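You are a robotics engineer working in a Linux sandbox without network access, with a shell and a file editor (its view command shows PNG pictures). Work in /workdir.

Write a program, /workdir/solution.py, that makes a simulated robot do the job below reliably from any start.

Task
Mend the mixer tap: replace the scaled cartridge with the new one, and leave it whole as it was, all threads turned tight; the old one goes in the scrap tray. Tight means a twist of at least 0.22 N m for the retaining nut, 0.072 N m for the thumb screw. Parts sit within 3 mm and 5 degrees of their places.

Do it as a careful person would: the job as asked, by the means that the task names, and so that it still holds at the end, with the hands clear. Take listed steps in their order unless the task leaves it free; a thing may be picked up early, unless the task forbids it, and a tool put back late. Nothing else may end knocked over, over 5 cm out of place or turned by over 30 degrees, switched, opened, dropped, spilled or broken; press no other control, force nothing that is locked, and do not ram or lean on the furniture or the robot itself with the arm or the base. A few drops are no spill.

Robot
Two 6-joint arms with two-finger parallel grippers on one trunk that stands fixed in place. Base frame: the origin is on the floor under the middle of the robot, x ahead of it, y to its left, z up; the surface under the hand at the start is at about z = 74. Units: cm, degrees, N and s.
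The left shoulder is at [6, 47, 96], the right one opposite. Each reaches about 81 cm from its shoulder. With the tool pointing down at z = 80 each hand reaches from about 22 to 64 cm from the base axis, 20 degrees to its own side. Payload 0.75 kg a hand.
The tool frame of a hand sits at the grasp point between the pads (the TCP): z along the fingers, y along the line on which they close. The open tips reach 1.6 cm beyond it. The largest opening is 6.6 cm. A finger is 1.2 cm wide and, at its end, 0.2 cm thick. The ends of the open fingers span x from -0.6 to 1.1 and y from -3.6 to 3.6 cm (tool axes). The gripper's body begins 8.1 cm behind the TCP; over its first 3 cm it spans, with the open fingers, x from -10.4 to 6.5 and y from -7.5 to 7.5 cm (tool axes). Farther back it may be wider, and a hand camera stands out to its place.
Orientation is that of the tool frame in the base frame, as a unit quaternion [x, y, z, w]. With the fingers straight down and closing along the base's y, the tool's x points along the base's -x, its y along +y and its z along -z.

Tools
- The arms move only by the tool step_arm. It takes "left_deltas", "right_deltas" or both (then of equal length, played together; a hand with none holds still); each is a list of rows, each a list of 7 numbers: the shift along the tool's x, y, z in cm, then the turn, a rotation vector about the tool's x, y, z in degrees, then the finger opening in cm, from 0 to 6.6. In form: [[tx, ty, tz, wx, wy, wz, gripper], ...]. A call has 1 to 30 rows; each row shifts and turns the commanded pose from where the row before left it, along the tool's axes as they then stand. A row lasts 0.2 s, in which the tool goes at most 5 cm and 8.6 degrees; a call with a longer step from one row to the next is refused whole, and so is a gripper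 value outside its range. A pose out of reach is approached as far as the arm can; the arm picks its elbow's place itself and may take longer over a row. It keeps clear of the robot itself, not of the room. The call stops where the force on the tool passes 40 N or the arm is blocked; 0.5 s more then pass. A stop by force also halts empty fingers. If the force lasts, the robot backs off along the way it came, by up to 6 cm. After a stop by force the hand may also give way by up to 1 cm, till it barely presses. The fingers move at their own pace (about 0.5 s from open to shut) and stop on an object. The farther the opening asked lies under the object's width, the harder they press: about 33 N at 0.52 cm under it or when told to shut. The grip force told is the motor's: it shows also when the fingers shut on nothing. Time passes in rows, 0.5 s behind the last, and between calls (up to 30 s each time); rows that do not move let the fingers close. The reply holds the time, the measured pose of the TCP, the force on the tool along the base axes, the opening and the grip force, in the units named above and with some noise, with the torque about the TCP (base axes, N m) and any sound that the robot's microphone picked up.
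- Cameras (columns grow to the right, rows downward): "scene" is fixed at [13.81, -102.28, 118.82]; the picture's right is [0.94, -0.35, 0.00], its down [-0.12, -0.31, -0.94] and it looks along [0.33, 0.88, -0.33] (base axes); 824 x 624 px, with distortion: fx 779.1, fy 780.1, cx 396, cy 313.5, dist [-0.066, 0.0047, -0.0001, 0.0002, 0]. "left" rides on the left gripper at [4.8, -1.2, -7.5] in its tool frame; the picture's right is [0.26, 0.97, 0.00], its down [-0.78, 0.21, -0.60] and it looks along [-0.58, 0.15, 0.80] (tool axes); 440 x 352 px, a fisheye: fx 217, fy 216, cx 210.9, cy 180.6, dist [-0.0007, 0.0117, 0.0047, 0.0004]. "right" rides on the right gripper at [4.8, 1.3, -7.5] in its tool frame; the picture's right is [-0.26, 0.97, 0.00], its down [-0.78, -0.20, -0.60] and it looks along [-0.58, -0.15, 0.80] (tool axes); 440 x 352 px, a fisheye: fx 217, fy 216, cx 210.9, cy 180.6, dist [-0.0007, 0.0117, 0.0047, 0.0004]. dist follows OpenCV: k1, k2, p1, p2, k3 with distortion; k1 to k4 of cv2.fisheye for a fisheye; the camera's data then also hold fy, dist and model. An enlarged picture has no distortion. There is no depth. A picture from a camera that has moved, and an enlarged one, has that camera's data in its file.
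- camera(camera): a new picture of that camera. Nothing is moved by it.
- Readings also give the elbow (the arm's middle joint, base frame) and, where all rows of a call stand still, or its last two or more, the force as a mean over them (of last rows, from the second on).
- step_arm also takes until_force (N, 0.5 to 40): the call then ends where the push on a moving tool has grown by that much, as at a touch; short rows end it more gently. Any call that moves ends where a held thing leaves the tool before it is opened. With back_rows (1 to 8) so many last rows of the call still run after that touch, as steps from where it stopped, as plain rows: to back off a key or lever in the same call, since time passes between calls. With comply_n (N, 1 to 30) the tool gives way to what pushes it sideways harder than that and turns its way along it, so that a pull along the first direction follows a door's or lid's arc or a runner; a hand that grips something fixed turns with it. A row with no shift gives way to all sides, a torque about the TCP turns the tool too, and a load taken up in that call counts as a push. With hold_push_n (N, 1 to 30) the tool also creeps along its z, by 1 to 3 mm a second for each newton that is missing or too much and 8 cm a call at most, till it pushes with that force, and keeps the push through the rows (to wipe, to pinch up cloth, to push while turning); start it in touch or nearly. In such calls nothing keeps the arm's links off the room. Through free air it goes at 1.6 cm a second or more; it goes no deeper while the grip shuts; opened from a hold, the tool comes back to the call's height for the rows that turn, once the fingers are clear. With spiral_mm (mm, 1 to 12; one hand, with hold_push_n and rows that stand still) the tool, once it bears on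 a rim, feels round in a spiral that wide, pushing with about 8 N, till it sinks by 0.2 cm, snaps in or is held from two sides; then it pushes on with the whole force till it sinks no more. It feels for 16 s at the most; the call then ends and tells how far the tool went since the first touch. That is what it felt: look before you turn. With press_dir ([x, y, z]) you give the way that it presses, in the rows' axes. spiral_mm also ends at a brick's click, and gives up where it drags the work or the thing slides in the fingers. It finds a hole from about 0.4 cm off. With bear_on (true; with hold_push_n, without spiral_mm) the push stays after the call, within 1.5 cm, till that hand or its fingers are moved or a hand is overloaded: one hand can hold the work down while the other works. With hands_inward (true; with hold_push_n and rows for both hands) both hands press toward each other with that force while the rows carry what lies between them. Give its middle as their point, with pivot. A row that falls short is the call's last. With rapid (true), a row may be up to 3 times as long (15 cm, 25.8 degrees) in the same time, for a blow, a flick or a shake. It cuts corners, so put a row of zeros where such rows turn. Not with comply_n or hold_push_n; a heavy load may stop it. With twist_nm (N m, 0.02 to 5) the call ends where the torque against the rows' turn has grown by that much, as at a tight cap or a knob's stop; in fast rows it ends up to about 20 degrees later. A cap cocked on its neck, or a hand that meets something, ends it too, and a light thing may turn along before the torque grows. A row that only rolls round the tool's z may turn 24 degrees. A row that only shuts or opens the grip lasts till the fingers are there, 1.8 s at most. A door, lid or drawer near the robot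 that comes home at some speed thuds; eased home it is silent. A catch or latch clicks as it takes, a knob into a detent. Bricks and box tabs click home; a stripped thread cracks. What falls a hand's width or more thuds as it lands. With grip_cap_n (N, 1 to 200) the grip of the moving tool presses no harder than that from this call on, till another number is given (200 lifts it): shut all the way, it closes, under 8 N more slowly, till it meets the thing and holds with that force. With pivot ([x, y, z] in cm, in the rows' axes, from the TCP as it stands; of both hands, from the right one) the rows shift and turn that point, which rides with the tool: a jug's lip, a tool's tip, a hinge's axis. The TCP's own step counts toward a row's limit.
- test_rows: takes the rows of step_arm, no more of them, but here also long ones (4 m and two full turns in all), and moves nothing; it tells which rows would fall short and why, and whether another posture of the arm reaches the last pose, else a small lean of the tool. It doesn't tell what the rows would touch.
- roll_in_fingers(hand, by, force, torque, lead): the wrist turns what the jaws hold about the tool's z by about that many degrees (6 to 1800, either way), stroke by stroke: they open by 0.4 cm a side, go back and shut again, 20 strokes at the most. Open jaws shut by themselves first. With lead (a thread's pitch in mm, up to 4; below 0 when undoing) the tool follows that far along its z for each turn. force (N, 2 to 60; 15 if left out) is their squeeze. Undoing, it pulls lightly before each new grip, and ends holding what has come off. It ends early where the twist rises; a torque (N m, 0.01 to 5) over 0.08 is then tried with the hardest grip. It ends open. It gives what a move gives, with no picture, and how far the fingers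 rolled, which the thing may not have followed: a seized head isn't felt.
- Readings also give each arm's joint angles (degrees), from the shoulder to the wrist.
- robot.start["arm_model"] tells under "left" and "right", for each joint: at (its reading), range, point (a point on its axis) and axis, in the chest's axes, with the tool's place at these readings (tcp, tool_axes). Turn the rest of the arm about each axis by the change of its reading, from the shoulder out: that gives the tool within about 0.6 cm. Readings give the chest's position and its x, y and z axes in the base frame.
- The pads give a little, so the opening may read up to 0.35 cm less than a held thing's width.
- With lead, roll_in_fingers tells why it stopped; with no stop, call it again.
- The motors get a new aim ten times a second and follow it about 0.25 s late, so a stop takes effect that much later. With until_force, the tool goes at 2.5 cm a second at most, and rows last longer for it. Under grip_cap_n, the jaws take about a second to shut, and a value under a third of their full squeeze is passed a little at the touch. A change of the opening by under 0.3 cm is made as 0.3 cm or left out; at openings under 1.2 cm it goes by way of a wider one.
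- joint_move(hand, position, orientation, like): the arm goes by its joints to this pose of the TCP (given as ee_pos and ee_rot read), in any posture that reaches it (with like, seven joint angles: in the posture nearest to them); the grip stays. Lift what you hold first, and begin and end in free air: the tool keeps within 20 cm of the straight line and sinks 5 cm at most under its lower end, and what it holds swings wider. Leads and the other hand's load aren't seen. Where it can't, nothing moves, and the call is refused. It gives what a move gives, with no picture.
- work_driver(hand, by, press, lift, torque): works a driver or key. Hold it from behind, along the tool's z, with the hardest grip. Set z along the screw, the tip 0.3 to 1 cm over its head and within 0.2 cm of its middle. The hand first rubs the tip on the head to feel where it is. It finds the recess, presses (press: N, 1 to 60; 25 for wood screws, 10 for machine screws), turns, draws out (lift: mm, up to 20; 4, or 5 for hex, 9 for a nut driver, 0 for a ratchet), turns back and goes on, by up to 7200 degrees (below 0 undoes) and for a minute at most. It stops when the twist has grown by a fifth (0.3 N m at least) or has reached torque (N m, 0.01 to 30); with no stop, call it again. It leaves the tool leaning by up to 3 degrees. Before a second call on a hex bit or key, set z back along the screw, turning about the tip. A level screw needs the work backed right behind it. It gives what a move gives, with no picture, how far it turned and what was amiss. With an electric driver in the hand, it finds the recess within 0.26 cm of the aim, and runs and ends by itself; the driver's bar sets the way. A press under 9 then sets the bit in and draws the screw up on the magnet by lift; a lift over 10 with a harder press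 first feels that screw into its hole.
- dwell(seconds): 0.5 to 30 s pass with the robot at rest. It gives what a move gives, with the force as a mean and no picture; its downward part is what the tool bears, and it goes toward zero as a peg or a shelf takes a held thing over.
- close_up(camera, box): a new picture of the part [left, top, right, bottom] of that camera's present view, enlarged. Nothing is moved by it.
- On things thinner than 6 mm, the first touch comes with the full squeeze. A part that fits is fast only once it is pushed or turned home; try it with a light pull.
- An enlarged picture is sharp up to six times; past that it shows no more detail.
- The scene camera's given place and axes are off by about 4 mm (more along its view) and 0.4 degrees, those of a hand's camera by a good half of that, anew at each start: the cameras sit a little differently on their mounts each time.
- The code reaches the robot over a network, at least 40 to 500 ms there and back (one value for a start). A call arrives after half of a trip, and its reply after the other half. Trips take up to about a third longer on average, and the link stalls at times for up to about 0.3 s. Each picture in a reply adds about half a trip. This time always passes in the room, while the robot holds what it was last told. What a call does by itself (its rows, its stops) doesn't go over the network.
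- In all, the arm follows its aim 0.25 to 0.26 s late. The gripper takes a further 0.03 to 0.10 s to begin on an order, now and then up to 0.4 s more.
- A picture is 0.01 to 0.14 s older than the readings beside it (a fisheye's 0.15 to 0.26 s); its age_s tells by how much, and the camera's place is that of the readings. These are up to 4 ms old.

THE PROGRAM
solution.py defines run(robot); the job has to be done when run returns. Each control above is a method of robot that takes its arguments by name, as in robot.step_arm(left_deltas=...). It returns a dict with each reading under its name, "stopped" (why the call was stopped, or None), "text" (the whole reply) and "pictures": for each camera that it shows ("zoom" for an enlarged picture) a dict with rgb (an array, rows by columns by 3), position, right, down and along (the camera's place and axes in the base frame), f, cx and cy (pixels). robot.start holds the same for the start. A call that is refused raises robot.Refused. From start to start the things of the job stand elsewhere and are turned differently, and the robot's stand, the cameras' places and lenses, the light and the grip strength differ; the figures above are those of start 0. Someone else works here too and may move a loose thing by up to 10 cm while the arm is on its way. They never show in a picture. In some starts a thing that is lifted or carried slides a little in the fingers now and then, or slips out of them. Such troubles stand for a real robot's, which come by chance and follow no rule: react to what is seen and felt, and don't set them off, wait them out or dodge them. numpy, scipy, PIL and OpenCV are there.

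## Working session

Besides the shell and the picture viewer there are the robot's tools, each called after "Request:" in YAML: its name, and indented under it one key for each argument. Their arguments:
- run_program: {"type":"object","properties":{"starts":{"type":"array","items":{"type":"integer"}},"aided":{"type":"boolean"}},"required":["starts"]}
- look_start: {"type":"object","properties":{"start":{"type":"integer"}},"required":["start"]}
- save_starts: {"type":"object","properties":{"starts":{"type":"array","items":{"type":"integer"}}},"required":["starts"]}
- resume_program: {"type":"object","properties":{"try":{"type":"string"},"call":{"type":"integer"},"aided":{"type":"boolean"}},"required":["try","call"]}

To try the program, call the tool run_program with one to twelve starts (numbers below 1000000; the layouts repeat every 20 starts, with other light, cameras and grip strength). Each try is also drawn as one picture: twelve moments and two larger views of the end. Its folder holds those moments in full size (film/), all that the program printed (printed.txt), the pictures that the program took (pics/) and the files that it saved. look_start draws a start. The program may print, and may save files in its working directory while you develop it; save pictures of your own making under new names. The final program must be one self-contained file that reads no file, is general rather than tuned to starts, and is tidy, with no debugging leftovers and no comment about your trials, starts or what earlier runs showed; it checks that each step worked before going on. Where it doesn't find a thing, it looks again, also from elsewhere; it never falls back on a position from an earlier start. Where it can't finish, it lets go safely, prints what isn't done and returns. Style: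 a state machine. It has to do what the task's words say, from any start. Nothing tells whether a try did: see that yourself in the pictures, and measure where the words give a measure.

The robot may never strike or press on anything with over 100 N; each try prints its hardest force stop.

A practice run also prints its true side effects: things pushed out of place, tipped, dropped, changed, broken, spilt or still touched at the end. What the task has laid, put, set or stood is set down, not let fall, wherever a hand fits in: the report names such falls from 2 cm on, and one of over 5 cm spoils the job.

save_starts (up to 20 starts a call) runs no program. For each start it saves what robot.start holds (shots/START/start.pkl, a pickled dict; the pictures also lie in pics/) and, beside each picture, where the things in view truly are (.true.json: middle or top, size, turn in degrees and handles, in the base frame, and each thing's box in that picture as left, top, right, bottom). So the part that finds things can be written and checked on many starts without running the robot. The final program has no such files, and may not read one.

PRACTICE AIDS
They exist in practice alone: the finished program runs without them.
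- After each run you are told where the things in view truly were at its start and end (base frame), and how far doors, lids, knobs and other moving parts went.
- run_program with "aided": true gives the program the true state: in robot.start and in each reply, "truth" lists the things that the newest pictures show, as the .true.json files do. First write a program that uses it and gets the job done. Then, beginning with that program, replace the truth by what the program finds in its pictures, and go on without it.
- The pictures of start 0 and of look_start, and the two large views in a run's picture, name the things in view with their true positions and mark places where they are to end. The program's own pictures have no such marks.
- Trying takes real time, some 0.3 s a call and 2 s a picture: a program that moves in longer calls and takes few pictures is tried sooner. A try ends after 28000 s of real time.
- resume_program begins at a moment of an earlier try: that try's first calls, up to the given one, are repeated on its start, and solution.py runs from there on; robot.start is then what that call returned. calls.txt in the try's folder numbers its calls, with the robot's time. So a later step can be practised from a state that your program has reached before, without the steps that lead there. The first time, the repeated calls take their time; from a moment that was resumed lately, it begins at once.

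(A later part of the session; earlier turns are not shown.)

```bash
cd /workdir/dev; cat src/30_shapes.py src/40_vision.py
```

```text
# ---------------------------------------------------------------- shapes

ANY = (0.0, 0.0, 0.0)
COOL = (-1.0, 0.0, 1.0)
RED = (1.0, -1.0, 0.0)
BRASS = (0.5, 0.5, -1.0)
BROWN = (1.5, -2.3, 0.5)
DARK = (-0.33, -0.33, -0.33)


def prism(outline, bottom, top):
    return [(x, y, z) for x, y in outline for z in (bottom, top)]


def oblong(half_x, half_y, y=0.0):
    return [(-half_x, y - half_y), (half_x, y - half_y), (half_x, y + half_y), (-half_x, y + half_y)]


def ring(radius, count=24):
    angles = np.arange(count) * 2 * np.pi / count
    return radius * np.c_[np.cos(angles), np.sin(angles)]


class Shape:
    """The edges that a thing shows and the convex solids that it hides others with, in its own frame.

    An edge point is a row of place, direction, outward side and tint: the mix of log colours in which the
    inside is stronger than the outside, or ANY for an edge of unknown look. The thing looks the same after a
    turn by `period` degrees (0: after any turn), and is told from what it stands on by its marked edges.
    A `rough` shape is so many times less exact than the others.
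    """

    def __init__(self, period=0, rough=1.0):
        self.period, self.rough = period, rough
        self.rows, self.marks, self.walls, self.solids, self.corners = [], [], [], [], np.zeros((0, 3))

    def solid(self, points):
        self.solids.append(np.unique(ConvexHull(points).equations.round(6), axis=0))
        self.corners = np.vstack([self.corners, points])
        return self

    def mark(self, tint, last=1):
        """Marks the edges that were added last."""
        self.marks += [np.c_[rows[:, :9], np.tile(tint, (len(rows), 1))] for rows in self.rows[-last:]]
        return self

    def line(self, a, b, outward, tint=ANY, step=0.2):
        self.rows.append(self.segment(a, b, outward, tint, step))
        return self

    @staticmethod
    def segment(a, b, outward, tint, step):
        a, b = np.array(a, float), np.array(b, float)
        count = max(2, int(norm(b - a) / step))
        along = (np.arange(count)[:, None] + 1) / (count + 1)
        return np.c_[a + (b - a) * along, np.tile(np.r_[(b - a) / norm(b - a), outward, tint], (count, 1))]

    def loop(self, outline, z, tint=ANY, step=0.2, corner=0.0):
        for a, b in zip(np.array(outline), np.roll(outline, -1, axis=0)):
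            x, y = along = (b - a) / norm(b - a)
            self.line((*(a + corner * along), z), (*(b - corner * along), z), (y, -x, 0), tint, step)
        return self

    def circle(self, radius, z, tint=ANY, centre=(0, 0)):
        unit = ring(1.0, int(np.clip(radius * 30, 16, 60)))
        zero = np.zeros(len(unit))
        self.rows.append(np.c_[centre + radius * unit, zero + z, -unit[:, 1], unit[:, 0], zero, unit, zero,
                               np.tile(tint, (len(unit), 1))])
        return self

    def round(self, bottom, top, radius, top_radius=None, tint=None):
        """A cylinder or cone about the z axis; with a tint, its outline counts as an edge."""
        top_radius = top_radius or radius
        if tint is not None:
            self.walls.append((bottom, top, radius, top_radius, tint))
        return self.solid([(*p, bottom) for p in ring(radius)] + [(*p, top) for p in ring(top_radius)])

    def edges(self, eye):
        rows = list(self.rows)
        for bottom, top, radius, top_radius, tint in self.walls:
            reach = radius + (top_radius - radius) * (eye[2] - bottom) / (top - bottom)
            if abs(reach) < norm(eye[:2]):
                for side in (-1, 1):
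                    angle = np.arctan2(eye[1], eye[0]) + side * np.arccos(reach / norm(eye[:2]))
                    out = np.array([np.cos(angle), np.sin(angle)])
                    rows.append(self.segment((*out * radius, bottom), (*out * top_radius, top), (*out, 0), tint, 0.15))
        return np.vstack(rows)

    def distance(self, points):
        return min((points @ planes[:, :3].T + planes[:, 3]).max(axis=1).min() for planes in self.solids)

    def hides(self, points, eye, margin):
        hidden = np.zeros(len(points), bool)
        for planes in self.solids:
            height = points @ planes[:, :3].T + planes[:, 3] - margin
            rate = (eye - points) @ planes[:, :3].T + 1e-12
            crossing = -height / rate
            enter = np.where(rate < 0, crossing, 0).max(axis=1)
            hidden |= np.maximum(enter, 0) < np.minimum(np.where(rate > 0, crossing, 1).min(axis=1), 1)
        return hidden


def finger_shape(width):
    shape = Shape()
    for side in (-1, 1):
        def at(x, y, z):
            return x, side * (width / 2 + y), z
        shape.solid([at(x, y, z) for z, xs, ys in ((1.6, (-0.15, 0.87), (0, 0.25)), (-1.5, (-1.25, 1.45), (0.25, 1.55)),
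                                                   (-6, (-2.8, 2.3), (0.6, 3.5))) for x in xs for y in ys])
        shape.line(at(0.863, 0.274, 1.4), at(1.447, 1.545, -1.5), (1, side, 0), DARK)
        if width > 3.7:
            shape.line(at(0.05, 0, 1.6), at(0.7, 0, 1.6), (0, -side, 0.3), DARK, 0.1)
            shape.line(at(-0.268, 0.025, 1.3), at(-1.238, 0.293, -1.5), (-0.3, -side, 0), DARK)
    return shape


def hand_points(width):
    """Points on the fingers, the camera and the gripper's body."""
    fingers = finger_shape(width).corners
    between = (fingers.reshape(2, 3, 4, 3)[:, 1:] + fingers.reshape(2, 3, 4, 3)[:, :-1]).reshape(-1, 3) / 2
    body = [(x, y, -8.1) for x in np.linspace(-10.4, 6.5, 7) for y in np.linspace(-7.5, 7.5, 6)]
    return np.vstack([fingers, between, body, prism([(x, y) for x in (3.5, 7) for y in (-3, 0, 3)], -8, -5.8)])


def tray_shape(half_x, half_y, height, period, tint, mark):
    shape = Shape(period, 10).loop(oblong(half_x, half_y), height - 0.2, tint, 0.5, 1.8).mark(mark, 4)
    for side in (-1, 1):
        shape.solid(prism([(side * x, y) for x in (half_x - 0.4, half_x - 0.1) for y in (-half_y, half_y)], 0, height - 0.2))
        shape.solid(prism([(x, side * y) for y in (half_y - 0.4, half_y - 0.1) for x in (-half_x, half_x)], 0, height - 0.2))
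    return shape


def tap_shape(rough):
    shape = Shape(180, rough).loop(oblong(7.98, 7.48), 0.37, COOL, 0.3).mark(COOL, 4).solid(prism(oblong(7.9, 7.4), 0, 0.3))
    shape.solid(prism(oblong(4.7, 3.7), 0.4, 4.2)).round(4, 12.3, 2.52)
    return shape.solid(prism(oblong(1.7, 5.8, -5.8), 6, 10.5)) if rough == 1 else shape


def lever_shape():
    shape = Shape(360).round(0, 2.2, 2.05, 1.97).solid([(x, y, z + rise) for x in (-1.1, 1.1) for z in (1.4, 1.95)
                                                        for y, rise in ((-1.5, 0), (-8.7, 0.75))])
    shape.circle(1.97, 2.2).line((1.15, -2.4, 2), (1.04, -6.5, 2.4), (1, 0, 0)).line((-1.15, -2.4, 2), (-1.04, -6.5, 2.4), (-1, 0, 0))
    return shape.mark(COOL, 3).circle(0.28, 2.27).circle(0.225, 2.15, COOL, (0.5, -3.07)).circle(0.225, 2.15, RED, (-0.5, -3.07))


def cartridge_shape(tint, mark):
    shape = Shape(180).round(0, 3.35, 1.75, tint=tint).circle(1.75, 3.35).mark(mark).circle(1.75, 0.05, tint)
    shape.round(3.35, 4.72, 1.2, tint=ANY).circle(1.2, 3.5).circle(1.2, 4.72)
    shape.solid(prism(oblong(0.5, 0.5), 4.7, 6.6)).loop(oblong(0.5, 0.5), 6.6, ANY, 0.1)
    for side in (-1, 1):
        shape.solid(prism([(side * x, y) for x in (1.65, 2.0) for y in (-0.38, 0.38)], 2.7, 3.45))
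        shape.line((side * 2.0, -0.38, 3.45), (side * 2.0, 0.38, 3.45), (side, 0, 0), tint, 0.08).mark(mark)
        for y in (-0.38, 0.38):
            shape.line((side * 1.78, y, 3.45), (side * 2.0, y, 3.45), (0, np.sign(y), 0), tint, 0.05)
    return shape


TABLE_Z = 74.0
FLOOR = 0.4

SHAPES = {
    "plate": tap_shape(10),
    "tap": tap_shape(1),
    "neck": Shape().round(0, 0.9, 2.0).circle(2.6, 0).circle(2.0, 0.9, BRASS),
    "tray": tray_shape(13, 13, 1.6, 90, ANY, BROWN),
    "holder": Shape().round(0, 1.3, 1.2, tint=COOL).circle(1.2, 1.3, COOL).circle(1.2, 0, COOL).circle(0.24, 1.2, DARK),
    "scrap": tray_shape(7.5, 6, 3, 180, RED, RED),
    "cover": Shape().round(0, 1.28, 1.2, 1.17, ANY).circle(1.17, 1.28).mark(COOL).circle(1.2, 0),
    "screw": Shape().round(0, 0.77, 0.79, tint=BRASS).circle(0.79, 0.77, BRASS).mark(BRASS).circle(0.69, 0.9),
    "lever": lever_shape(),
    "dome": Shape().round(0, 1.65, 2.6).round(1.65, 2.52, 2.6, 2.1).circle(2.6, 1.65).circle(2.1, 2.52).mark(COOL).circle(1.3, 2.7),
    "nut": Shape().round(0, 1.6, 2.29).circle(2.29, 1.6, BRASS).mark(BRASS).circle(1.25, 1.6, np.negative(BRASS)).mark(np.negative(BRASS)),
    "old": cartridge_shape(ANY, DARK),
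    "new": cartridge_shape(COOL, COOL),
}

# ---------------------------------------------------------------- pictures

class View:
    """One picture, and the lens that it was taken through."""

    def __init__(self, picture):
        self.rgb = picture["rgb"]
        self.light = self.rgb.astype(np.float32) + 12
        self.size = np.array(self.rgb.shape[1::-1])
        self.focus = np.array([picture["f"], picture.get("fy", picture["f"])])
        self.centre = np.array([picture["cx"], picture["cy"]])
        self.fisheye = picture.get("model") == "fisheye"
        self.dist = np.array(picture.get("dist", np.zeros(5)), float)
        axes = np.array([picture["right"], picture["down"], picture["along"]]).T
        self.pose = frame(Rotation.from_matrix(axes).as_matrix(), picture["position"])

    def project(self, points):
        k = self.dist
        if self.fisheye:
            radius = np.linalg.norm(points[..., :2], axis=-1, keepdims=True) + 1e-9
            angle = np.arctan2(radius, points[..., 2:])
            flat = points[..., :2] / radius * angle * np.polyval([*k[::-1], 1], np.minimum(angle, 1.4) ** 2)
        else:
            flat = points[..., :2] / np.maximum(points[..., 2:], 1e-2)
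            flat = flat * np.polyval([k[1], k[0], 1], np.minimum(np.sum(flat ** 2, axis=-1, keepdims=True), 1))
        return flat * self.focus + self.centre

    def inside(self, pixels, border=3):
        return np.all((pixels > border) & (pixels < self.size - 1 - border), axis=-1)

    def sample(self, pixels, image):
        grid = pixels.reshape(len(pixels), -1, 2).astype(np.float32)
        values = [cv2.remap(image, part[..., 0], part[..., 1], cv2.INTER_LINEAR, borderMode=cv2.BORDER_REPLICATE)
                  for part in np.array_split(grid, 1 + grid.shape[1] // 30000, axis=1)]
        return np.hstack(values).reshape(pixels.shape[:-1] + image.shape[2:])

    def edginess(self, pixels, normal, tint, blur, close=False):
        """How much each of a row of pixels per edge point looks like that edge.

        Slopes count against the brightness at each pixel, or for a `close` row against its mean, which is exacter.
        """
        smooth = cv2.GaussianBlur(self.light, (0, 0), blur)
        level = self.sample(pixels, smooth)
        level = level.mean(axis=1, keepdims=True) if close else level
        by_x, by_y = (self.sample(pixels, slope) * blur / level for slope in np.gradient(smooth, axis=(1, 0)))
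        nx, ny = normal[..., 0, None], normal[..., 1, None]
        across, along = by_x * nx + by_y * ny, by_y * nx - by_x * ny
        tinted = -np.sum(across * tint[:, None], axis=-1) - np.abs(np.sum(along * tint[:, None], axis=-1))
        plain = (np.linalg.norm(across, axis=-1) - np.linalg.norm(along, axis=-1)) / 1.7
        return np.where(tint.any(axis=1)[:, None], tinted, plain)

    def candidates(self, shape, ground, reach, headings, blockers, count=3):
        """The likeliest poses of a shape within `reach` of the origin of the frame `ground`, standing on its xy plane."""
        marks = np.vstack(shape.marks)
        marks = marks[::max(1, len(marks) // 40)]
        step = float(np.clip(np.abs(marks[:, :2]).max() / 8, 0.15, 0.8))
        shades = np.log(cv2.GaussianBlur(self.light, (0, 0), 1.0))
        for other, pose in blockers:
            shades[self.covered(other, pose)] = np.nan
        shades[[0, -1]] = shades[:, [0, -1]] = np.nan
        spots = np.stack(np.meshgrid(*[np.arange(-reach, reach, step)] * 2, [0.0]), axis=-1).reshape(-1, 3)
        spots = spots[np.linalg.norm(spots, axis=1) < reach]
        scores = []
        for angle in headings:
            inner, outer = (self.sample(self.project(apply(ground, spots + apply(turn(z=angle), points)[:, None])), shades)
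                            for points in (marks[:, :3] - step * marks[:, 6:9], marks[:, :3] + step * marks[:, 6:9]))
            scores.append(np.nan_to_num(np.tanh(np.sum((inner - outer) * marks[:, None, 9:], axis=-1) / 0.2)).mean(axis=0))
        scores, poses = np.array(scores), []
        for _ in range(count):
            angle, spot = np.unravel_index(scores.argmax(), scores.shape)
            if scores[angle, spot] > 0.2:
                poses.append(shift(*spots[spot]) @ turn(z=headings[angle]))
            scores[:, np.linalg.norm(spots - spots[spot], axis=1) < 6 * step] = 0
        return poses

    def covered(self, shape, pose):
        """Which pixels a shape covers."""
        small = np.stack(np.meshgrid(*(np.arange(0, size, 4.0) for size in self.size)), axis=-1)
        flat = ((small - self.centre) / self.focus).reshape(-1, 2)
        angle = np.linalg.norm(flat, axis=1, keepdims=True) + 1e-9
        rays = np.c_[flat / angle * np.sin(angle), np.cos(angle)] if self.fisheye else np.c_[flat, np.ones(len(flat))]
        mask = shape.hides(apply(invert(pose), 30 * rays), invert(pose)[:3, 3], 0.2).reshape(small.shape[:2])
        return cv2.resize(mask.astype(np.uint8), tuple(self.size), interpolation=cv2.INTER_NEAREST) > 0

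    def box_for(self, points):
        """The part of this fisheye's view whose enlargement just holds the points."""
        flat = np.clip(points[:, :2] / np.maximum(points[:, 2:], 1e-2), -1.1, 1.1)
        middle, half = (flat.max(axis=0) + flat.min(axis=0)) / 2, np.ptp(flat, axis=0).max() / 2
        want = np.r_[middle - half, middle + half]
        aim = want.copy()
        for _ in range(12):
            sides = self.project(np.array([[aim[0], middle[1], 1], [middle[0], aim[1], 1],
                                           [aim[2], middle[1], 1], [middle[0], aim[3], 1]]))
            box = np.clip(sides[range(4), [0, 1, 0, 1]], 0, np.tile(self.size, 2))
            corners = (box[[[0, 1], [2, 1], [2, 3], [0, 3]]] - self.centre) / self.focus
            got = cv2.fisheye.undistortPoints(corners[:, None], np.eye(3), self.dist)[:, 0]
            aim = np.clip(aim + 0.6 * (want - np.r_[got.min(axis=0), got.max(axis=0)]), -1.2, 1.2)
        return [int(value) for value in np.round(box)]


class Fit:
    """Lays a shape's edges onto those in a picture, starting from a pose in the camera's frame and its covariance."""
    CONTRAST = 0.03
    BIAS = np.array([0.015, 0.015, 0.03, 0.3, 0.3, 0.1])

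    def __init__(self, view, shape, pose, covariance, blockers):
        self.view, self.shape, self.pose, self.blockers = view, shape, pose, blockers
        ray = np.r_[0.004 * invert(pose)[:3, 3], 0, 0, 0]
        self.bias = (np.diag(self.BIAS ** 2) + np.outer(ray, ray)) * shape.rough ** 2
        self.prior = covariance + self.bias
        self.twist = np.zeros(6)
        self.share, self.count, self.surprise = 0.0, 0, 0.0
        if self.search():
            for reach in (4.0, 2.5, 2.0):
                self.refine(reach)

    def trace(self):
        """The visible edge points at the present twist: pixel, outward normal, tint and motion per twist."""
        pose = self.pose @ from_twist(self.twist)
        eye = invert(pose)[:3, 3]
        rows = self.shape.edges(eye)
        seen = apply(pose, rows[:, :3])
        shown = ~self.shape.hides(rows[:, :3], eye, -0.03) & (seen[:, 2] > 1) & self.view.inside(self.view.project(seen))
        for shape, other in self.blockers:
            shown &= ~shape.hides(apply(invert(other), seen), invert(other)[:3, 3], 0.06)
        rows = rows[shown]

        def pixels(points, twist=np.zeros(6)):
            return self.view.project(apply(pose @ from_twist(twist), points))
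        at = pixels(rows[:, :3])
        along = pixels(rows[:, :3] + 0.01 * rows[:, 3:6]) - at
        normal = along[:, ::-1] * [1, -1] / (np.linalg.norm(along, axis=1, keepdims=True) + 1e-12)
        normal *= np.sign(np.sum(normal * (pixels(rows[:, :3] + 0.01 * rows[:, 6:9]) - at), axis=1, keepdims=True))
        motion = np.stack([(pixels(rows[:, :3], 0.01 * unit) - at) / 0.01 for unit in np.eye(6)], axis=-1)
        return at, normal, rows[:, 9:], motion

    def search(self):
        """Narrows a cloud of twists down on the best-looking ones, from blurred edges to sharp ones."""
        random = np.random.default_rng(0)
        cloud, stiffness = 2.0 * self.prior, np.linalg.inv(self.prior)
        for _ in range(8):
            at, normal, tint, motion = self.trace()
            if len(at) < 12:
                return False
            across = np.einsum("ni,nij->nj", normal, motion)
            scatter = np.sqrt(np.mean(np.sum(across @ cloud * across, axis=1)))
            if scatter < 1.0:
                break
            steps = random.multivariate_normal(np.zeros(6), cloud, 800)
            look = self.view.edginess(at[:, None] + (motion @ steps.T).transpose(0, 2, 1), normal[:, None], tint,
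                                      max(1.0, scatter / 4))
            twists = self.twist + steps
            score = 100 * np.tanh(look / (2 * self.CONTRAST)).mean(axis=0) - np.sum(twists @ stiffness * twists, axis=1) / 2
            best = twists[np.argsort(score)[-30:]]
            self.twist, cloud = best.mean(axis=0), 1.5 * np.cov(best.T) + 0.05 * cloud
        return True

    def refine(self, reach):
        at, normal, tint, motion = self.trace()
        if len(at) < 12:
            self.share, self.count = 0.0, 0
            return
        steps = np.arange(-reach - 0.5, reach + 0.6, 0.5)
        look = self.view.edginess(at[:, None] + normal[:, None] * steps[:, None], normal[:, None], tint, 1.0, close=True)
        before, here, after = look[:, :-2], look[:, 1:-1], look[:, 2:]
        peaks = np.where((here >= before) & (here >= after), here * (1 - 0.6 * (steps[1:-1] / reach) ** 2), -1)
        pick = np.arange(len(at)), peaks.argmax(axis=1)
        found = (peaks[pick] > 0) & (here[pick] > self.CONTRAST / 2)
        bend = np.minimum(before[pick] - 2 * here[pick] + after[pick], -1e-9)
        across = np.einsum("ni,nij->nj", normal, motion)
        offset = steps[1:-1][pick[1]] + 0.25 * np.clip((before[pick] - after[pick]) / bend, -2, 2) + across @ self.twist
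        for _ in range(4):
            miss = offset - across @ self.twist
            weight = found * np.tanh(here[pick] / self.CONTRAST) / (1 + (miss / (reach / 3)) ** 2) * min(1.0, 100 / len(at))
            information, pull = across.T * weight @ across, across.T @ (weight * offset)
            self.twist = np.linalg.solve(information + np.linalg.inv(self.prior), pull)
        soften = np.linalg.inv(np.eye(6) + information @ self.bias)
        self.information, self.pull = soften @ information, soften @ pull
        self.good = found & (np.abs(miss) < 1.2)
        self.share, self.count = self.good.mean(), len(at)
        self.surprise = np.sqrt(self.twist @ np.linalg.solve(self.prior, self.twist))

    def evidence(self, covariance):
        """The log likelihood of this fit, if the pose that it started from was as unsure as `covariance`."""
        mixed = np.eye(6) + self.information @ covariance
        return (self.pull @ covariance @ np.linalg.solve(mixed, self.pull) - np.linalg.slogdet(mixed)[1]) / 2
```

```bash
cd /workdir/dev; cat src/50_arm.py src/60_sight.py
```

```text
# ---------------------------------------------------------------- the arms

class Arm:
    """One arm with its fingers and camera. Poses are true ones, as far as the belief knows them."""
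    PLAY = np.array([0.09, 0.6, 0.24, 0.15, 0.12, 0.15])
    OPEN = 6.6
    SWING = 162.0

    def __init__(self, robot, belief, side):
        self.robot, self.belief, self.side = robot, belief, side
        self.chain = Chain(robot.start, side)
        self.lens = View(robot.start["pictures"][side])
        self.mount = invert(self.read_pose(robot.start)) @ self.lens.pose
        belief.add_arm(side, self.chain, self.mount)
        self.eye = side + " eye"
        self.opening = self.OPEN
        self.lead = np.zeros(6)
        self.take(robot.start)

    def read_pose(self, reply):
        return frame(Rotation.from_quat(reply[self.side + "_ee_rot"]).as_matrix(), reply[self.side + "_ee_pos"])

    def take(self, reply):
        reading = self.read_pose(reply)
        self.joints = np.array(reply[self.side + "_joint angles"])[Chain.JOINTS]
        at, jacobian = self.chain.forward(self.joints)
        self.joints += np.linalg.solve(jacobian.T @ jacobian + 1e-3 * np.eye(6), jacobian.T @ to_twist(invert(at) @ reading))
        self.belief.read(self.side, reading, self.joints)
        self.width, self.squeeze = reply[self.side + "_width"], reply[self.side + "_grasp_force"]
        self.force, self.torque = np.array(reply[self.side + "_force"]), np.array(reply[self.side + "_ft_torque"])
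        self.stopped, self.text = reply["stopped"], reply["text"]

    @property
    def pose(self):
        return self.belief.pose(self.side)

    def in_model(self, pose):
        """A true pose of the tool, as the arm's model has it."""
        base = self.belief.local[self.side + " base"] @ shift(*-self.chain.shoulder)
        rest = invert(self.chain.forward(self.joints)[0]) @ self.belief.readings[self.side][0] @ self.belief.local[self.side]
        return invert(base) @ pose @ invert(rest)

    def solve(self, pose, near):
        """The joint readings at which the tool truly has this pose."""
        offsets = self.belief.offsets[self.side + " joints"]
        return self.chain.inverse(self.in_model(pose), near + offsets) - offsets

    def lack(self, pose):
        """By how much the arm is too short for a pose."""
        return norm(apply(self.in_model(pose), self.chain.wrist) - self.chain.shoulder) - self.chain.reach

    def feasible(self, pose, tip=0.0):
        """The pose, leaning outward about the point `tip` cm ahead of the TCP as far as the arm's reach asks."""
        pivot, bearing = apply(pose, [0, 0, tip]), np.radians(self.bearing(pose))
        for _ in range(6):
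            lean = np.degrees(max(0.0, self.lack(pose)) / (norm(self.chain.wrist) + tip))
            pose = shift(*pivot) @ turn(lean * np.sin(bearing), -lean * np.cos(bearing)) @ shift(*-pivot) @ pose
        return pose

    def send(self, rows, **options):
        rows = [[float(value) for value in row] + [float(self.opening)] for row in rows]
        self.take(self.robot.step_arm(**{self.side + "_deltas": rows}, **options))

    def drive(self, path, rest=0, **options):
        """Goes through joint readings, a row each; every joint's aim leads by the play that its friction leaves."""
        before, lead, aims = self.joints, self.lead, [self.joints + self.lead]
        for last, joints in zip([before] + path, path):
            lead = np.clip(lead + (joints - last) * self.PLAY / 0.06, -self.PLAY, self.PLAY)
            aims.append(joints + lead)
        aimed = [self.chain.forward(aim)[0] for aim in aims + aims[-1:] * rest]
        rows = [to_twist(invert(a) @ b) for a, b in zip(aimed, aimed[1:])]
        for first in range(0, len(rows), 30):
            self.send(rows[first:first + 30], **options)
            if self.stopped:
                self.lead = np.zeros(6)
                return
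        moved = (self.joints - before) * np.sign(lead) > 0.06
        self.lead = np.where(moved, lead, np.clip(aims[-1] - self.joints, -0.7 * self.PLAY, 0.7 * self.PLAY))

    def follow(self, poses, **options):
        path = [self.joints]
        for pose in poses:
            last = path[-1]
            joints = self.solve(self.feasible(pose), last)
            step = to_twist(invert(self.chain.forward(last)[0]) @ self.chain.forward(joints)[0])
            count = int(max(norm(step[:3]) / 3.8, norm(step[3:]) / 7.2)) + 1
            path += [last + (joints - last) * (row + 1) / count for row in range(count)]
        self.drive(path[1:], **options)

    def bearing(self, pose):
        return np.degrees(np.arctan2(*(pose[:3, 3] - self.chain.shoulder)[1::-1]))

    def wrist_turn(self, pose):
        """How far the hand is turned, seen from above, from where its last joint is centred."""
        return wrap(heading(pose @ DOWN) - self.bearing(pose))

    def line(self, target, start=None, pace=3.0):
        """Poses along the straight way to a target, at most `pace` cm apart, that keep the last joint in its range."""
        start = self.pose if start is None else start
        spin = self.wrist_turn(target) - self.wrist_turn(start) + self.bearing(target) - self.bearing(start)
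        lean, way = to_twist(invert(turn(z=spin) @ start) @ target)[3:], target[:3, 3] - start[:3, 3]
        count = int(np.ceil(max(norm(way) / pace, (abs(spin) + norm(lean)) / min(6.5, 8 * pace), 1e-3)))
        return [frame((turn(z=spin * part) @ start @ turn(*lean * part))[:3, :3], start[:3, 3] + way * part)
                for part in np.arange(1, count + 1) / count]

    def go(self, target, pace=3.0, **options):
        self.follow(self.line(target, pace=pace), **options)

    def miss(self, target, tip=0.0):
        """How far the point `tip` cm ahead of the TCP is off its place, and the tool off its axes, in the tool's frame."""
        return to_twist(invert(target @ shift(z=tip)) @ self.pose @ shift(z=tip))

    def nudge(self, target, tip=0.0, rows=1, **options):
        """A short move by the three big joints alone: the wrist's joints slip by too much at a time."""
        jacobian = carry(shift(z=tip)) @ self.chain.forward(self.joints)[1]
        step = np.zeros(6)
        step[:3] = -np.linalg.solve(jacobian[:3, :3].T @ jacobian[:3, :3] + 2e-4 * np.eye(3),
                                    jacobian[:3, :3].T @ self.miss(target, tip)[:3])
        self.drive([self.joints + step * (row + 1) / rows for row in range(rows)], **options)

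    def settle(self, target, tip=0.0, within=0.05, tries=8):
        target = self.feasible(target, tip)
        for attempt in range(tries):
            miss = self.miss(target, tip)
            if norm(miss[3:]) > 0.8 + 0.1 * attempt + 4 * (within - 0.05):
                self.go(target, pace=0.5)
            elif norm(miss[:2]) > within * (1 + attempt / tries) or abs(miss[2]) > 2 * within:
                self.nudge(target, tip, rows=2)
            else:
                break

    def creep(self, rise, force, over=None, tip=0.0, step=0.2):
        """Goes up (or down) in short steps until something holds against it with that force, and then eases off.

        With `over`, a pose, it keeps above that. It tells whether it got all the way.
        """
        sign, goal = np.sign(rise), self.pose[2, 3] + rise
        free, lag = 2.0, 0.0
        for _ in range(int(abs(rise) / step) + 12):
            before = self.pose
            if sign * (goal - before[2, 3]) < 0.05:
                return True
            length = min(step, abs(goal - before[2, 3]) + 0.04)
            base = before if over is None or lag > 0.15 else shift(z=before[2, 3] - over[2, 3]) @ over
            self.nudge(shift(z=sign * length) @ base, tip, rows=2)
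            gain, against = sign * (self.pose[2, 3] - before[2, 3]), -sign * self.force[2]
            lag = max(0.0, lag + length - gain)
            if gain > 0.6 * length and against < 6:
                free, lag = max(against, 1.0), 0.0
            elif self.stopped or against > free + force:
                break
        if not self.stopped:
            self.send([np.r_[self.pose[2, :3] * -sign * min(lag, 0.8), 0, 0, 0]])
        return False

    def roll(self, angle, step=24.0, **options):
        """Turns the last joint alone."""
        count = int(np.ceil(abs(angle) / step))
        if count:
            self.send([[0, 0, 0, 0, 0, angle / count]] * count, **options)

    def grip(self, opening, **options):
        self.opening = opening
        self.send([np.zeros(6)], **options)

    def picture(self, points=None):
        """The camera's whole view, or the enlarged part of it that holds the points (given in the camera's frame)."""
        if points is None:
            view = View(self.robot.camera(camera=self.side)["pictures"][self.side])
        else:
            view = View(self.robot.close_up(camera=self.side, box=self.lens.box_for(points))["pictures"]["zoom"])
        self.belief.read(self.side, view.pose @ invert(self.mount), self.joints)
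        return view



# ---------------------------------------------------------------- seeing things

class Sight:
    """Finds things in the hands' pictures, and keeps the belief in step with what these show."""
    STANDING = np.array([1, 1, 0.02, 0.05, 0.05, 1])
    SLIDE = np.array([0.15, 0.05, 0.45, 1.5, 5.0, 3.0])
    PAD = shift(z=1.2)

    def __init__(self, belief):
        self.belief = belief
        self.things = set()

    def enter(self, name, parent, pose, sigma):
        self.belief.put(name, parent, pose, sigma)
        self.things.add(name)

    def clearance(self, points, *ignored):
        """How far the points are from everything that is not carried."""
        return min((SHAPES[name].distance(apply(invert(self.belief.pose(name)), points)) for name in self.things
                    if name not in ignored and self.belief.parent[name] not in self.belief.chains), default=np.inf)

    def blockers(self, arm, name=None):
        shapes = {other: SHAPES[other] for other in self.things} | {arm.side: finger_shape(arm.width)}
        return [(shape, self.belief.pose(other, arm.eye)) for other, shape in shapes.items() if other != name]

    def in_fingers(self, name, sigma):
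        """The covariance of a held thing that may have moved by `sigma`, along the tool's axes and about the pads."""
        change = carry(invert(self.PAD) @ self.belief.local[name])
        return change @ np.diag(np.square(sigma)) @ change.T

    def doubt(self, name):
        """How a thing may have moved unseen."""
        parent = self.belief.parent[name]
        if parent in self.belief.chains:
            return self.in_fingers(name, self.SLIDE)
        return np.diag(np.square([0.3, 0.3, 0, 0, 0, 3] if parent is None else np.zeros(6)))

    def fit(self, arm, view, name, least=0.55):
        """Looks for a thing in a picture near where it is believed to be, and tells how much of it was seen."""
        shape, doubt = (finger_shape(arm.width), np.zeros((6, 6))) if name == arm.side else (SHAPES[name], self.doubt(name))
        pose, spread, blockers = self.belief.pose(name, arm.eye), self.belief.spread(name, arm.eye), self.blockers(arm, name)
        fit = Fit(view, shape, pose, spread, blockers)
        if doubt.any() and (fit.share < 0.9 or fit.surprise > 2.5):
            wide = Fit(view, shape, pose, spread + doubt, blockers)
            fit = wide if wide.share > fit.share + 0.03 else fit
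        if fit.share < least or fit.count < 20 or fit.surprise > 6:
            return 0.0
        if fit.evidence(spread + doubt) > fit.evidence(spread) + 2:
            self.belief.loosen(name, doubt)
        self.belief.update(name, arm.eye, fit.information, fit.pull)
        return fit.share

    def enlarge(self, arm, *names, room=0.6):
        """Takes a picture that just holds the named things."""
        points = []
        for name in names:
            pose = self.belief.pose(name, arm.eye)
            shape = finger_shape(arm.width) if name == arm.side else SHAPES[name]
            edges = apply(pose, shape.edges(invert(pose)[:3, 3])[:, :3])
            margin = room + 2 * np.sqrt(np.diag(self.belief.spread(name, arm.eye))[:3].max())
            margin = max(margin, 3.0 - np.ptp(edges[:, 0]) / 2)
            points += [edges + (margin, margin, 0), edges - (margin, margin, 0)]
        return arm.picture(np.vstack(points))

    def look(self, arm, *names, also=()):
        """Measures the named things in a new picture, and tells whether it showed the first of them."""
        view = self.enlarge(arm, *names)
        return [self.fit(arm, view, name) for name in (*names, *also)][0] > 0

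    def candidates(self, arm, view, name, ground, reach):
        """Likely poses of a thing that stands on the xy plane of `ground`, within `reach` of its origin."""
        shape, in_eye = SHAPES[name], invert(self.belief.pose(arm.eye)) @ ground
        headings = np.arange(0, shape.period or 1, 10) - shape.period / 2
        fingers = [(finger_shape(arm.width), self.belief.pose(arm.side, arm.eye))]
        poses = [ground @ pose for pose in view.candidates(shape, in_eye, reach, headings, fingers)]
        return [pose for pose in poses if name not in PARTS or self.clearance(apply(pose, [[0, 0, 0.8]]), name) > 0.5]

    def sighted(self, arm, name, pose, sigma):
        """Enters a standing thing that was made out to `sigma` (cm) against the camera, wherever that truly is."""
        self.enter(name, None, pose, self.STANDING * [10, 10, 1, 1, 1, 20])
        self.belief.know(name, arm.eye, self.belief.pose(name, arm.eye), [sigma, sigma, np.inf, np.inf, np.inf, 5])

    def best(self, trials, least):
        """Makes each trial on the belief as it is, and keeps what came of the best one, if that is good enough."""
        before = outcome = self.belief.snapshot(), set(self.things)
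        for trial in trials:
            score = trial()
            if score > least:
                least, outcome = score, (self.belief.snapshot(), set(self.things))
            self.belief.restore(before[0])
            self.things = set(before[1])
        self.belief.restore(outcome[0])
        self.things = outcome[1]
        return outcome is not before

    def search(self, arm, view, name, ground, reach):
        """Finds a standing thing anew."""
        def trial(pose):
            self.sighted(arm, name, pose, 0.6)
            return self.fit(arm, view, name)
        return self.best([lambda pose=pose: trial(pose) for pose in self.candidates(arm, view, name, ground, reach)], 0.6)
```

```bash
cd /workdir/dev; sed -n 1,330p src/70_job.py
```

```text
# ---------------------------------------------------------------- the job

class Setback(Exception):
    """A step did not work."""


class Thread(NamedTuple):
    length: float        # how far it draws the part down
    pitch: float
    grip: float          # squeeze for running it in: the fingers slip before it is harmed
    snug: float          # rise of the twist that tells that it is home
    step: float          # degrees at a time for tightening it
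    tight: float         # the twist, as read, that leaves it well over the one asked for


class Part(NamedTuple):
    seat: float          # height of its foot over the table when it is fitted
    depth: float         # how far it slides on from the first touch to its seat
    hold: float          # height of the TCP over its foot
    width: float         # opening of the fingers on it
    rolls: tuple = ()    # headings of the hand against its own; any, if none is given
    thread: Thread = None
    snap: bool = False


CARTRIDGE = Part(10.4, 3.0, 6.7, 0.95, (90, 0, 180, -90))
PARTS = {
    "old": CARTRIDGE,
    "new": CARTRIDGE,
    "nut": Part(12.5, 1.4, 1.9, 4.6, thread=Thread(0.6, 0.2, 8, 0.08, 2.5, 0.42)),
    "dome": Part(12.4, 1.7, 1.9, 5.16, snap=True),
    "lever": Part(15.2, 1.8, 2.0, 4.0, (90,)),
    "screw": Part(17.5, 1.0, 1.85, 1.45, thread=Thread(0.35, 0.075, 16, 0.05, 4.0, 0.15)),
    "cover": Part(17.5, 0.9, 1.9, 2.3, snap=True),
}
AS_FOUND = ["old", "nut", "dome", "lever", "screw", "cover"]
MENDED = ["new"] + AS_FOUND[1:]
HOLDER = 1.3
SEATED = np.array([0.02, 0.02, 0.03, 0.2, 0.2, 1.5])


def hand_at(point, roll):
    return shift(*point) @ turn(z=roll) @ DOWN


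class Cell:
    """The two arms among the things on the table: where they may go, and how they find, take and set down a thing."""
    HIGH = 102.0

    def __init__(self, robot):
        self.belief = Belief()
        self.sight = Sight(self.belief)
        self.right, self.left = Arm(robot, self.belief, "right"), Arm(robot, self.belief, "left")
        self.stack = list(AS_FOUND)
        self.aside = {"new"}

    def pose(self, name):
        return self.belief.pose(name)

    def held(self, arm):
        return next((name for name in self.sight.things if self.belief.parent[name] == arm.side), None)

    def safe_height(self, arm, way):
        """How high the TCP has to be to pass over everything near the points of a way."""
        name, height = self.held(arm), TABLE_Z
        hang = 1.6 if name is None else max(1.6, self.belief.local[name][2, 3] + (name == "screw"))
        for other in self.sight.things - {name}:
            corners = apply(self.pose(other), SHAPES[other].corners)
            gaps = np.linalg.norm(corners[:, None, :2] - way, axis=-1).min(axis=1)
            height = max(height, *(corners[:, 2] + 1.5 + np.where(gaps < 11, hang, np.where(gaps < 15, -5, -99))))
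        return height

    def travel(self, arm, target):
        """Goes up, across and down."""
        start = arm.pose
        height = max(start[2, 3], target[2, 3], self.safe_height(arm, np.linspace(start[:2, 3], target[:2, 3], 30)))
        poses = [start]
        for pose in (shift(z=height - start[2, 3]) @ start, shift(z=height - target[2, 3]) @ target, target):
            if norm(to_twist(invert(poses[-1]) @ pose) * [1, 1, 1, 0.2, 0.2, 0.2]) > 0.3 or pose is target:
                poses += arm.line(pose, poses[-1])
        arm.follow(poses[1:], rest=1)
        self.check_move(arm)

    def missing(self, name, what="is not where it was"):
        """Forgets where a thing is, so that it is looked for anew, and gives the setback to raise."""
        self.sight.things.discard(name)
        if self.belief.parent[name] in self.belief.chains:
            self.belief.attach(name, None, np.zeros(6))
        return Setback(f"the {name} {what}")

    def check_move(self, arm):
        name = self.held(arm)
        if name and arm.width < PARTS[name].width - 0.45:
            raise self.missing(name, "left the fingers")
        if arm.stopped:
            raise Setback(f"the {arm.side} arm was stopped: {arm.stopped}")

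    def confirm(self, arm, *names, also=()):
        if not self.sight.look(arm, *names, also=also):
            raise self.missing(names[0])

    def back_off(self, arm):
        """Gets a hand straight up out of whatever it was doing."""
        if self.held(arm) is None:
            arm.grip(min(arm.OPEN, arm.width + 1.6))
        if arm.pose[2, 3] < self.HIGH - 4:
            arm.creep(0.6, 10)
            self.withdraw(arm, 6)

    def park(self, arm):
        arm.opening = arm.OPEN if self.held(arm) is None else arm.opening
        self.travel(arm, hand_at((30, 0.75 * arm.chain.shoulder[1], self.HIGH + 2), 0))

    def view_from(self, arm, point, height, roll):
        """Brings the camera over a point, with the TCP at that height."""
        pose = hand_at((*point[:2], height), roll) @ shift(x=0.2 * (height - point[2]) - 4)
        self.travel(arm, shift(z=max(0.0, self.safe_height(arm, pose[None, :2, 3]) - height)) @ pose)

    def hunt(self, arm, name, ground, reach, height):
        """Looks for a standing thing round the origin of `ground`, from one place after another."""
        centre = ground[:3, 3]
        for x, y, swing in ((0, 0, 0), (-8, 8, 70), (-8, -8, -70), (6, 0, 0)):
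            spot = centre + (x, y, 0)
            self.view_from(arm, spot, height, arm.bearing(shift(*spot)) + swing)
            if self.sight.search(arm, arm.picture(), name, ground, reach):
                return
        raise Setback(f"the {name} was not found")

    def last_place(self, name, level):
        return shift(*self.pose(name)[:2, 3], TABLE_Z + level) @ turn(z=heading(self.pose(name)))

    def find_tray(self, ground):
        """Finds the parts tray, the screw's holder in one of its corners, and what has been put aside in it."""
        arm, sight = self.right, self.sight
        known = self.aside & sight.things
        sight.things -= {"holder", *known}
        self.hunt(arm, "tray", ground, 22, 98)

        def trial(angle):
            sight.enter("holder", "tray", turn(z=angle) @ shift(8.5, 8.5, FLOOR), sight.STANDING * [0.2, 0.2, 1, 1, 1, 1])
            self.belief.attach("holder", None, np.zeros(6))
            return sight.fit(arm, view, "holder")
        for swing in (60, -60, 0):
            view = sight.enlarge(arm, "tray")
            if sight.best([lambda angle=angle: trial(angle) for angle in (0, 90, 180, 270)], 0.55):
                break
            self.view_from(arm, self.pose("tray")[:3, 3], 94, arm.bearing(self.pose("tray")) + swing)
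        else:
            raise self.missing("tray", "shows no holder")
        for name in sorted(self.aside, key=MENDED.index):
            if name == "screw" and name in known:
                sight.enter(name, "holder", shift(z=HOLDER), SEATED * 2)
                self.belief.attach(name, None, np.zeros(6))
            else:
                sight.search(arm, view, name, self.pose("tray") @ shift(z=FLOOR), 17)

    def find_part(self, arm, name):
        if name in self.aside:
            self.find_tray(self.last_place("tray", 0))
        if name not in self.sight.things:
            self.hunt(arm, name, self.last_place(name if name in self.belief.local else "tray", FLOOR / 2), 22, 94)
            self.belief.loosen(name, [0, 0, FLOOR / 2, 0, 0, 0])

    # ------------------------------------------------------------ the tap

    def seat(self, name):
        self.sight.enter(name, "tap", shift(z=PARTS[name].seat), SEATED)

    def top(self):
        """What can be seen at the top of the tap."""
        shown = self.stack[-1:] + ["lever"] * (self.stack[-1:] in (["screw"], ["cover"]))
        return shown + ["neck"] * (len(self.stack) < 2)

    def find_tap(self, first_view=None):
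        arm, sight = self.right, self.sight
        ground = self.last_place("tap", 0) if first_view is None else shift(40, -10, TABLE_Z)
        sight.things -= {"tap", "neck", *self.stack}
        if first_view is None or not sight.search(arm, first_view, "plate", ground, 24):
            self.hunt(arm, "plate", ground, 24, self.HIGH)
        self.view_from(arm, self.pose("plate")[:3, 3] + (0, 0, 18), self.HIGH - 1, arm.bearing(self.pose("plate")))
        view = sight.enlarge(arm, "plate", room=4)
        sight.search(arm, view, "plate", self.pose("plate"), 6)
        sight.things.remove("plate")
        plate = self.pose("plate")

        def trial(angle):
            sight.sighted(arm, "tap", plate @ turn(z=angle), 0.4)
            sight.enter("neck", "tap", shift(z=12.4), SEATED / 4)
            for name in self.stack:
                self.seat(name)
            return sight.fit(arm, view, "tap") + (sight.fit(arm, view, "lever", 0.3) if "lever" in self.stack else 0.5)
        angles = (0, 90, 180, 270) if "lever" in self.stack else [90 * round(heading(invert(plate) @ ground) / 90)]
        if not sight.best([lambda angle=angle: trial(angle) for angle in angles], 1.2):
            raise Setback("the tap was not made out")

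    def over_tap(self, height, swing):
        tap = self.pose("tap")
        return hand_at(tap[:3, 3] + (0, 0, height), self.right.bearing(tap) + swing)

    def calibrate(self):
        """Looks at the tap with the hand turned several ways, which tells the errors of the arm and its camera."""
        arm = self.right
        for height, swing in ((25, -40), (24, -130), (23, 130), (22.5, 40)):
            self.travel(arm, self.over_tap(height, swing))
            self.confirm(arm, "tap", self.top()[0], "right", also=self.top()[1:])
            self.sight.look(arm, *self.top())

    def sight_tap(self, arm):
        self.confirm(arm, "tap", self.top()[0], also=self.top()[1:])

    # ------------------------------------------------------------ taking and setting down

    def opening_for(self, name):
        return min(Arm.OPEN, PARTS[name].width + 1.6)

    def grip_pose(self, name, roll):
        return hand_at(self.pose(name)[:3, 3] + (0, 0, PARTS[name].hold), roll)

    def choose_roll(self, arm, name, wanted):
        """The hand's heading for a grip: one that the wrist can do, with room for the fingers, near the wanted one."""
        rolls = [heading(self.pose(name)) + roll for roll in PARTS[name].rolls] or wanted + np.arange(0, 360, 30)
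        beneath = [name, "holder", "tap", "neck", *self.stack] if name in self.stack else [name, "holder"]

        def cost(roll):
            pose = self.grip_pose(name, roll)
            room = self.sight.clearance(apply(pose, hand_points(self.opening_for(name))), *beneath)
            return 1000 * (abs(arm.wrist_turn(pose)) > arm.SWING + 1) - 300 * min(room, 1.0) + abs(wrap(roll - wanted))
        return min(rolls, key=cost)

    def approach(self, arm, name, wanted):
        """Brings the open fingers round a thing, looking at it on the way."""
        roll = self.choose_roll(arm, name, wanted)
        arm.opening = self.opening_for(name)
        self.travel(arm, shift(z=3.5 + (name in self.stack)) @ self.grip_pose(name, roll))
        if name in self.stack:
            self.sight_tap(arm)
            self.sight.look(arm, name)
        else:
            self.confirm(arm, name)
        roll = self.choose_roll(arm, name, roll)
        if norm(arm.miss(self.grip_pose(name, roll))[:2]) > 0.4:
            arm.go(shift(z=3) @ self.grip_pose(name, roll), pace=1, rest=1)
            self.sight.look(arm, name)
        arm.go(shift(z=0.2) @ self.grip_pose(name, roll), pace=0.6)
        self.check_move(arm)
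        arm.settle(self.grip_pose(name, roll), 1.6, 0.07)

    def close_on(self, arm, name, force=200):
        arm.grip(0, grip_cap_n=force)
        if abs(arm.width - PARTS[name].width) > 0.35:
            width = arm.width
            arm.grip(self.opening_for(name))
            raise Setback(f"the fingers shut to {width} cm, which is not the {name}")

    def hold(self, arm, name):
        """Notes that a thing now rides between the fingers."""
        self.belief.attach(name, arm.side, np.zeros(6))
        self.belief.loosen(name, self.sight.in_fingers(name, [0.03, 0.15, 0.03, 0.4, 0.6, 2]))
        local = self.belief.local[name]
        pad = shift(z=PARTS[name].hold - 1.4)
        row = local[:3, :3][1] @ carry(pad)[:3] / 0.02
        self.belief.update(name, arm.side, np.outer(row, row), -row * (local @ pad)[1, 3] / 0.02)

    def sight_held(self, arm, name, also=()):
        self.check_move(arm)
        self.sight.look(arm, name, also=also)

    def pull(self, arm, name, force):
        """Takes hold of the gripped part and raises it a little, unless it is fast."""
        before = self.belief.snapshot()
        self.hold(arm, name)
        free = arm.creep(0.5, force)
        if not free:
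            self.belief.restore(before)
            arm.grip(0)
        return free

    def lift(self, arm, name, height):
        arm.go(shift(z=height) @ arm.pose, pace=0.4, rest=1)
        self.sight_held(arm, name)

    def pick_up(self, arm, name, roll):
        self.approach(arm, name, roll)
        self.close_on(arm, name)
        if not self.pull(arm, name, 15):
            raise Setback(f"the {name} is stuck")
        self.aside.discard(name)
        self.lift(arm, name, 1.8 if name == "screw" else 1.2)

    def placing(self, name, pose):
        """The tool's pose that puts the held thing at `pose`."""
        return pose @ invert(self.belief.local[name])

    def upright(self, name, point, roll):
        """The pose of the held thing, standing at a point, in which the hand has that heading."""
        return shift(*point) @ turn(z=roll - heading(self.placing(name, np.eye(4)) @ DOWN))

    def set_down(self, arm, name, pose):
        tip = self.belief.local[name][2, 3]
        self.travel(arm, self.placing(name, shift(z=2.5) @ pose))
        self.sight_held(arm, name)
        arm.go(self.placing(name, shift(z=0.7) @ pose), pace=0.5)
        arm.settle(self.placing(name, shift(z=0.5) @ pose), tip, 0.25)
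        self.check_move(arm)
        if arm.creep(-1.8, 3, tip=tip):
            raise Setback(f"the {name} did not come to stand")
        self.belief.know(name, None, pose, [np.inf, np.inf, 0.08, np.inf, np.inf, np.inf])
        self.let_go(arm, name)
        self.belief.loosen(name, [0.05, 0.05, 1, 10, 10, 0.5])
        self.belief.know(name, None, shift(z=pose[2, 3] - self.pose(name)[2, 3]) @ shift(*self.pose(name)[:3, 3])
                         @ turn(z=heading(self.pose(name))), [np.inf, np.inf, 0.02, 0.05, 0.05, np.inf])
        self.withdraw(arm, 3.5)
        self.confirm(arm, name)

    def let_go(self, arm, name):
        self.belief.attach(name, None, np.full(6, 0.05))
        arm.grip(self.opening_for(name))

    def withdraw(self, arm, height):
        arm.go(shift(z=height) @ arm.pose, pace=0.8, rest=1)

    def free_place(self, name, points, roll, merit):
        """Where among the points the held thing and the hand have room, and `merit` is highest."""
        def worth(point):
            pose = self.upright(name, point, roll)
            hand = apply(self.placing(name, pose), hand_points(self.opening_for(name)))
            return 10 * min(3.5, self.sight.clearance(np.vstack([hand, apply(pose, SHAPES[name].corners)]))) + merit(point)
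        return self.upright(name, max(points, key=worth), roll)
```

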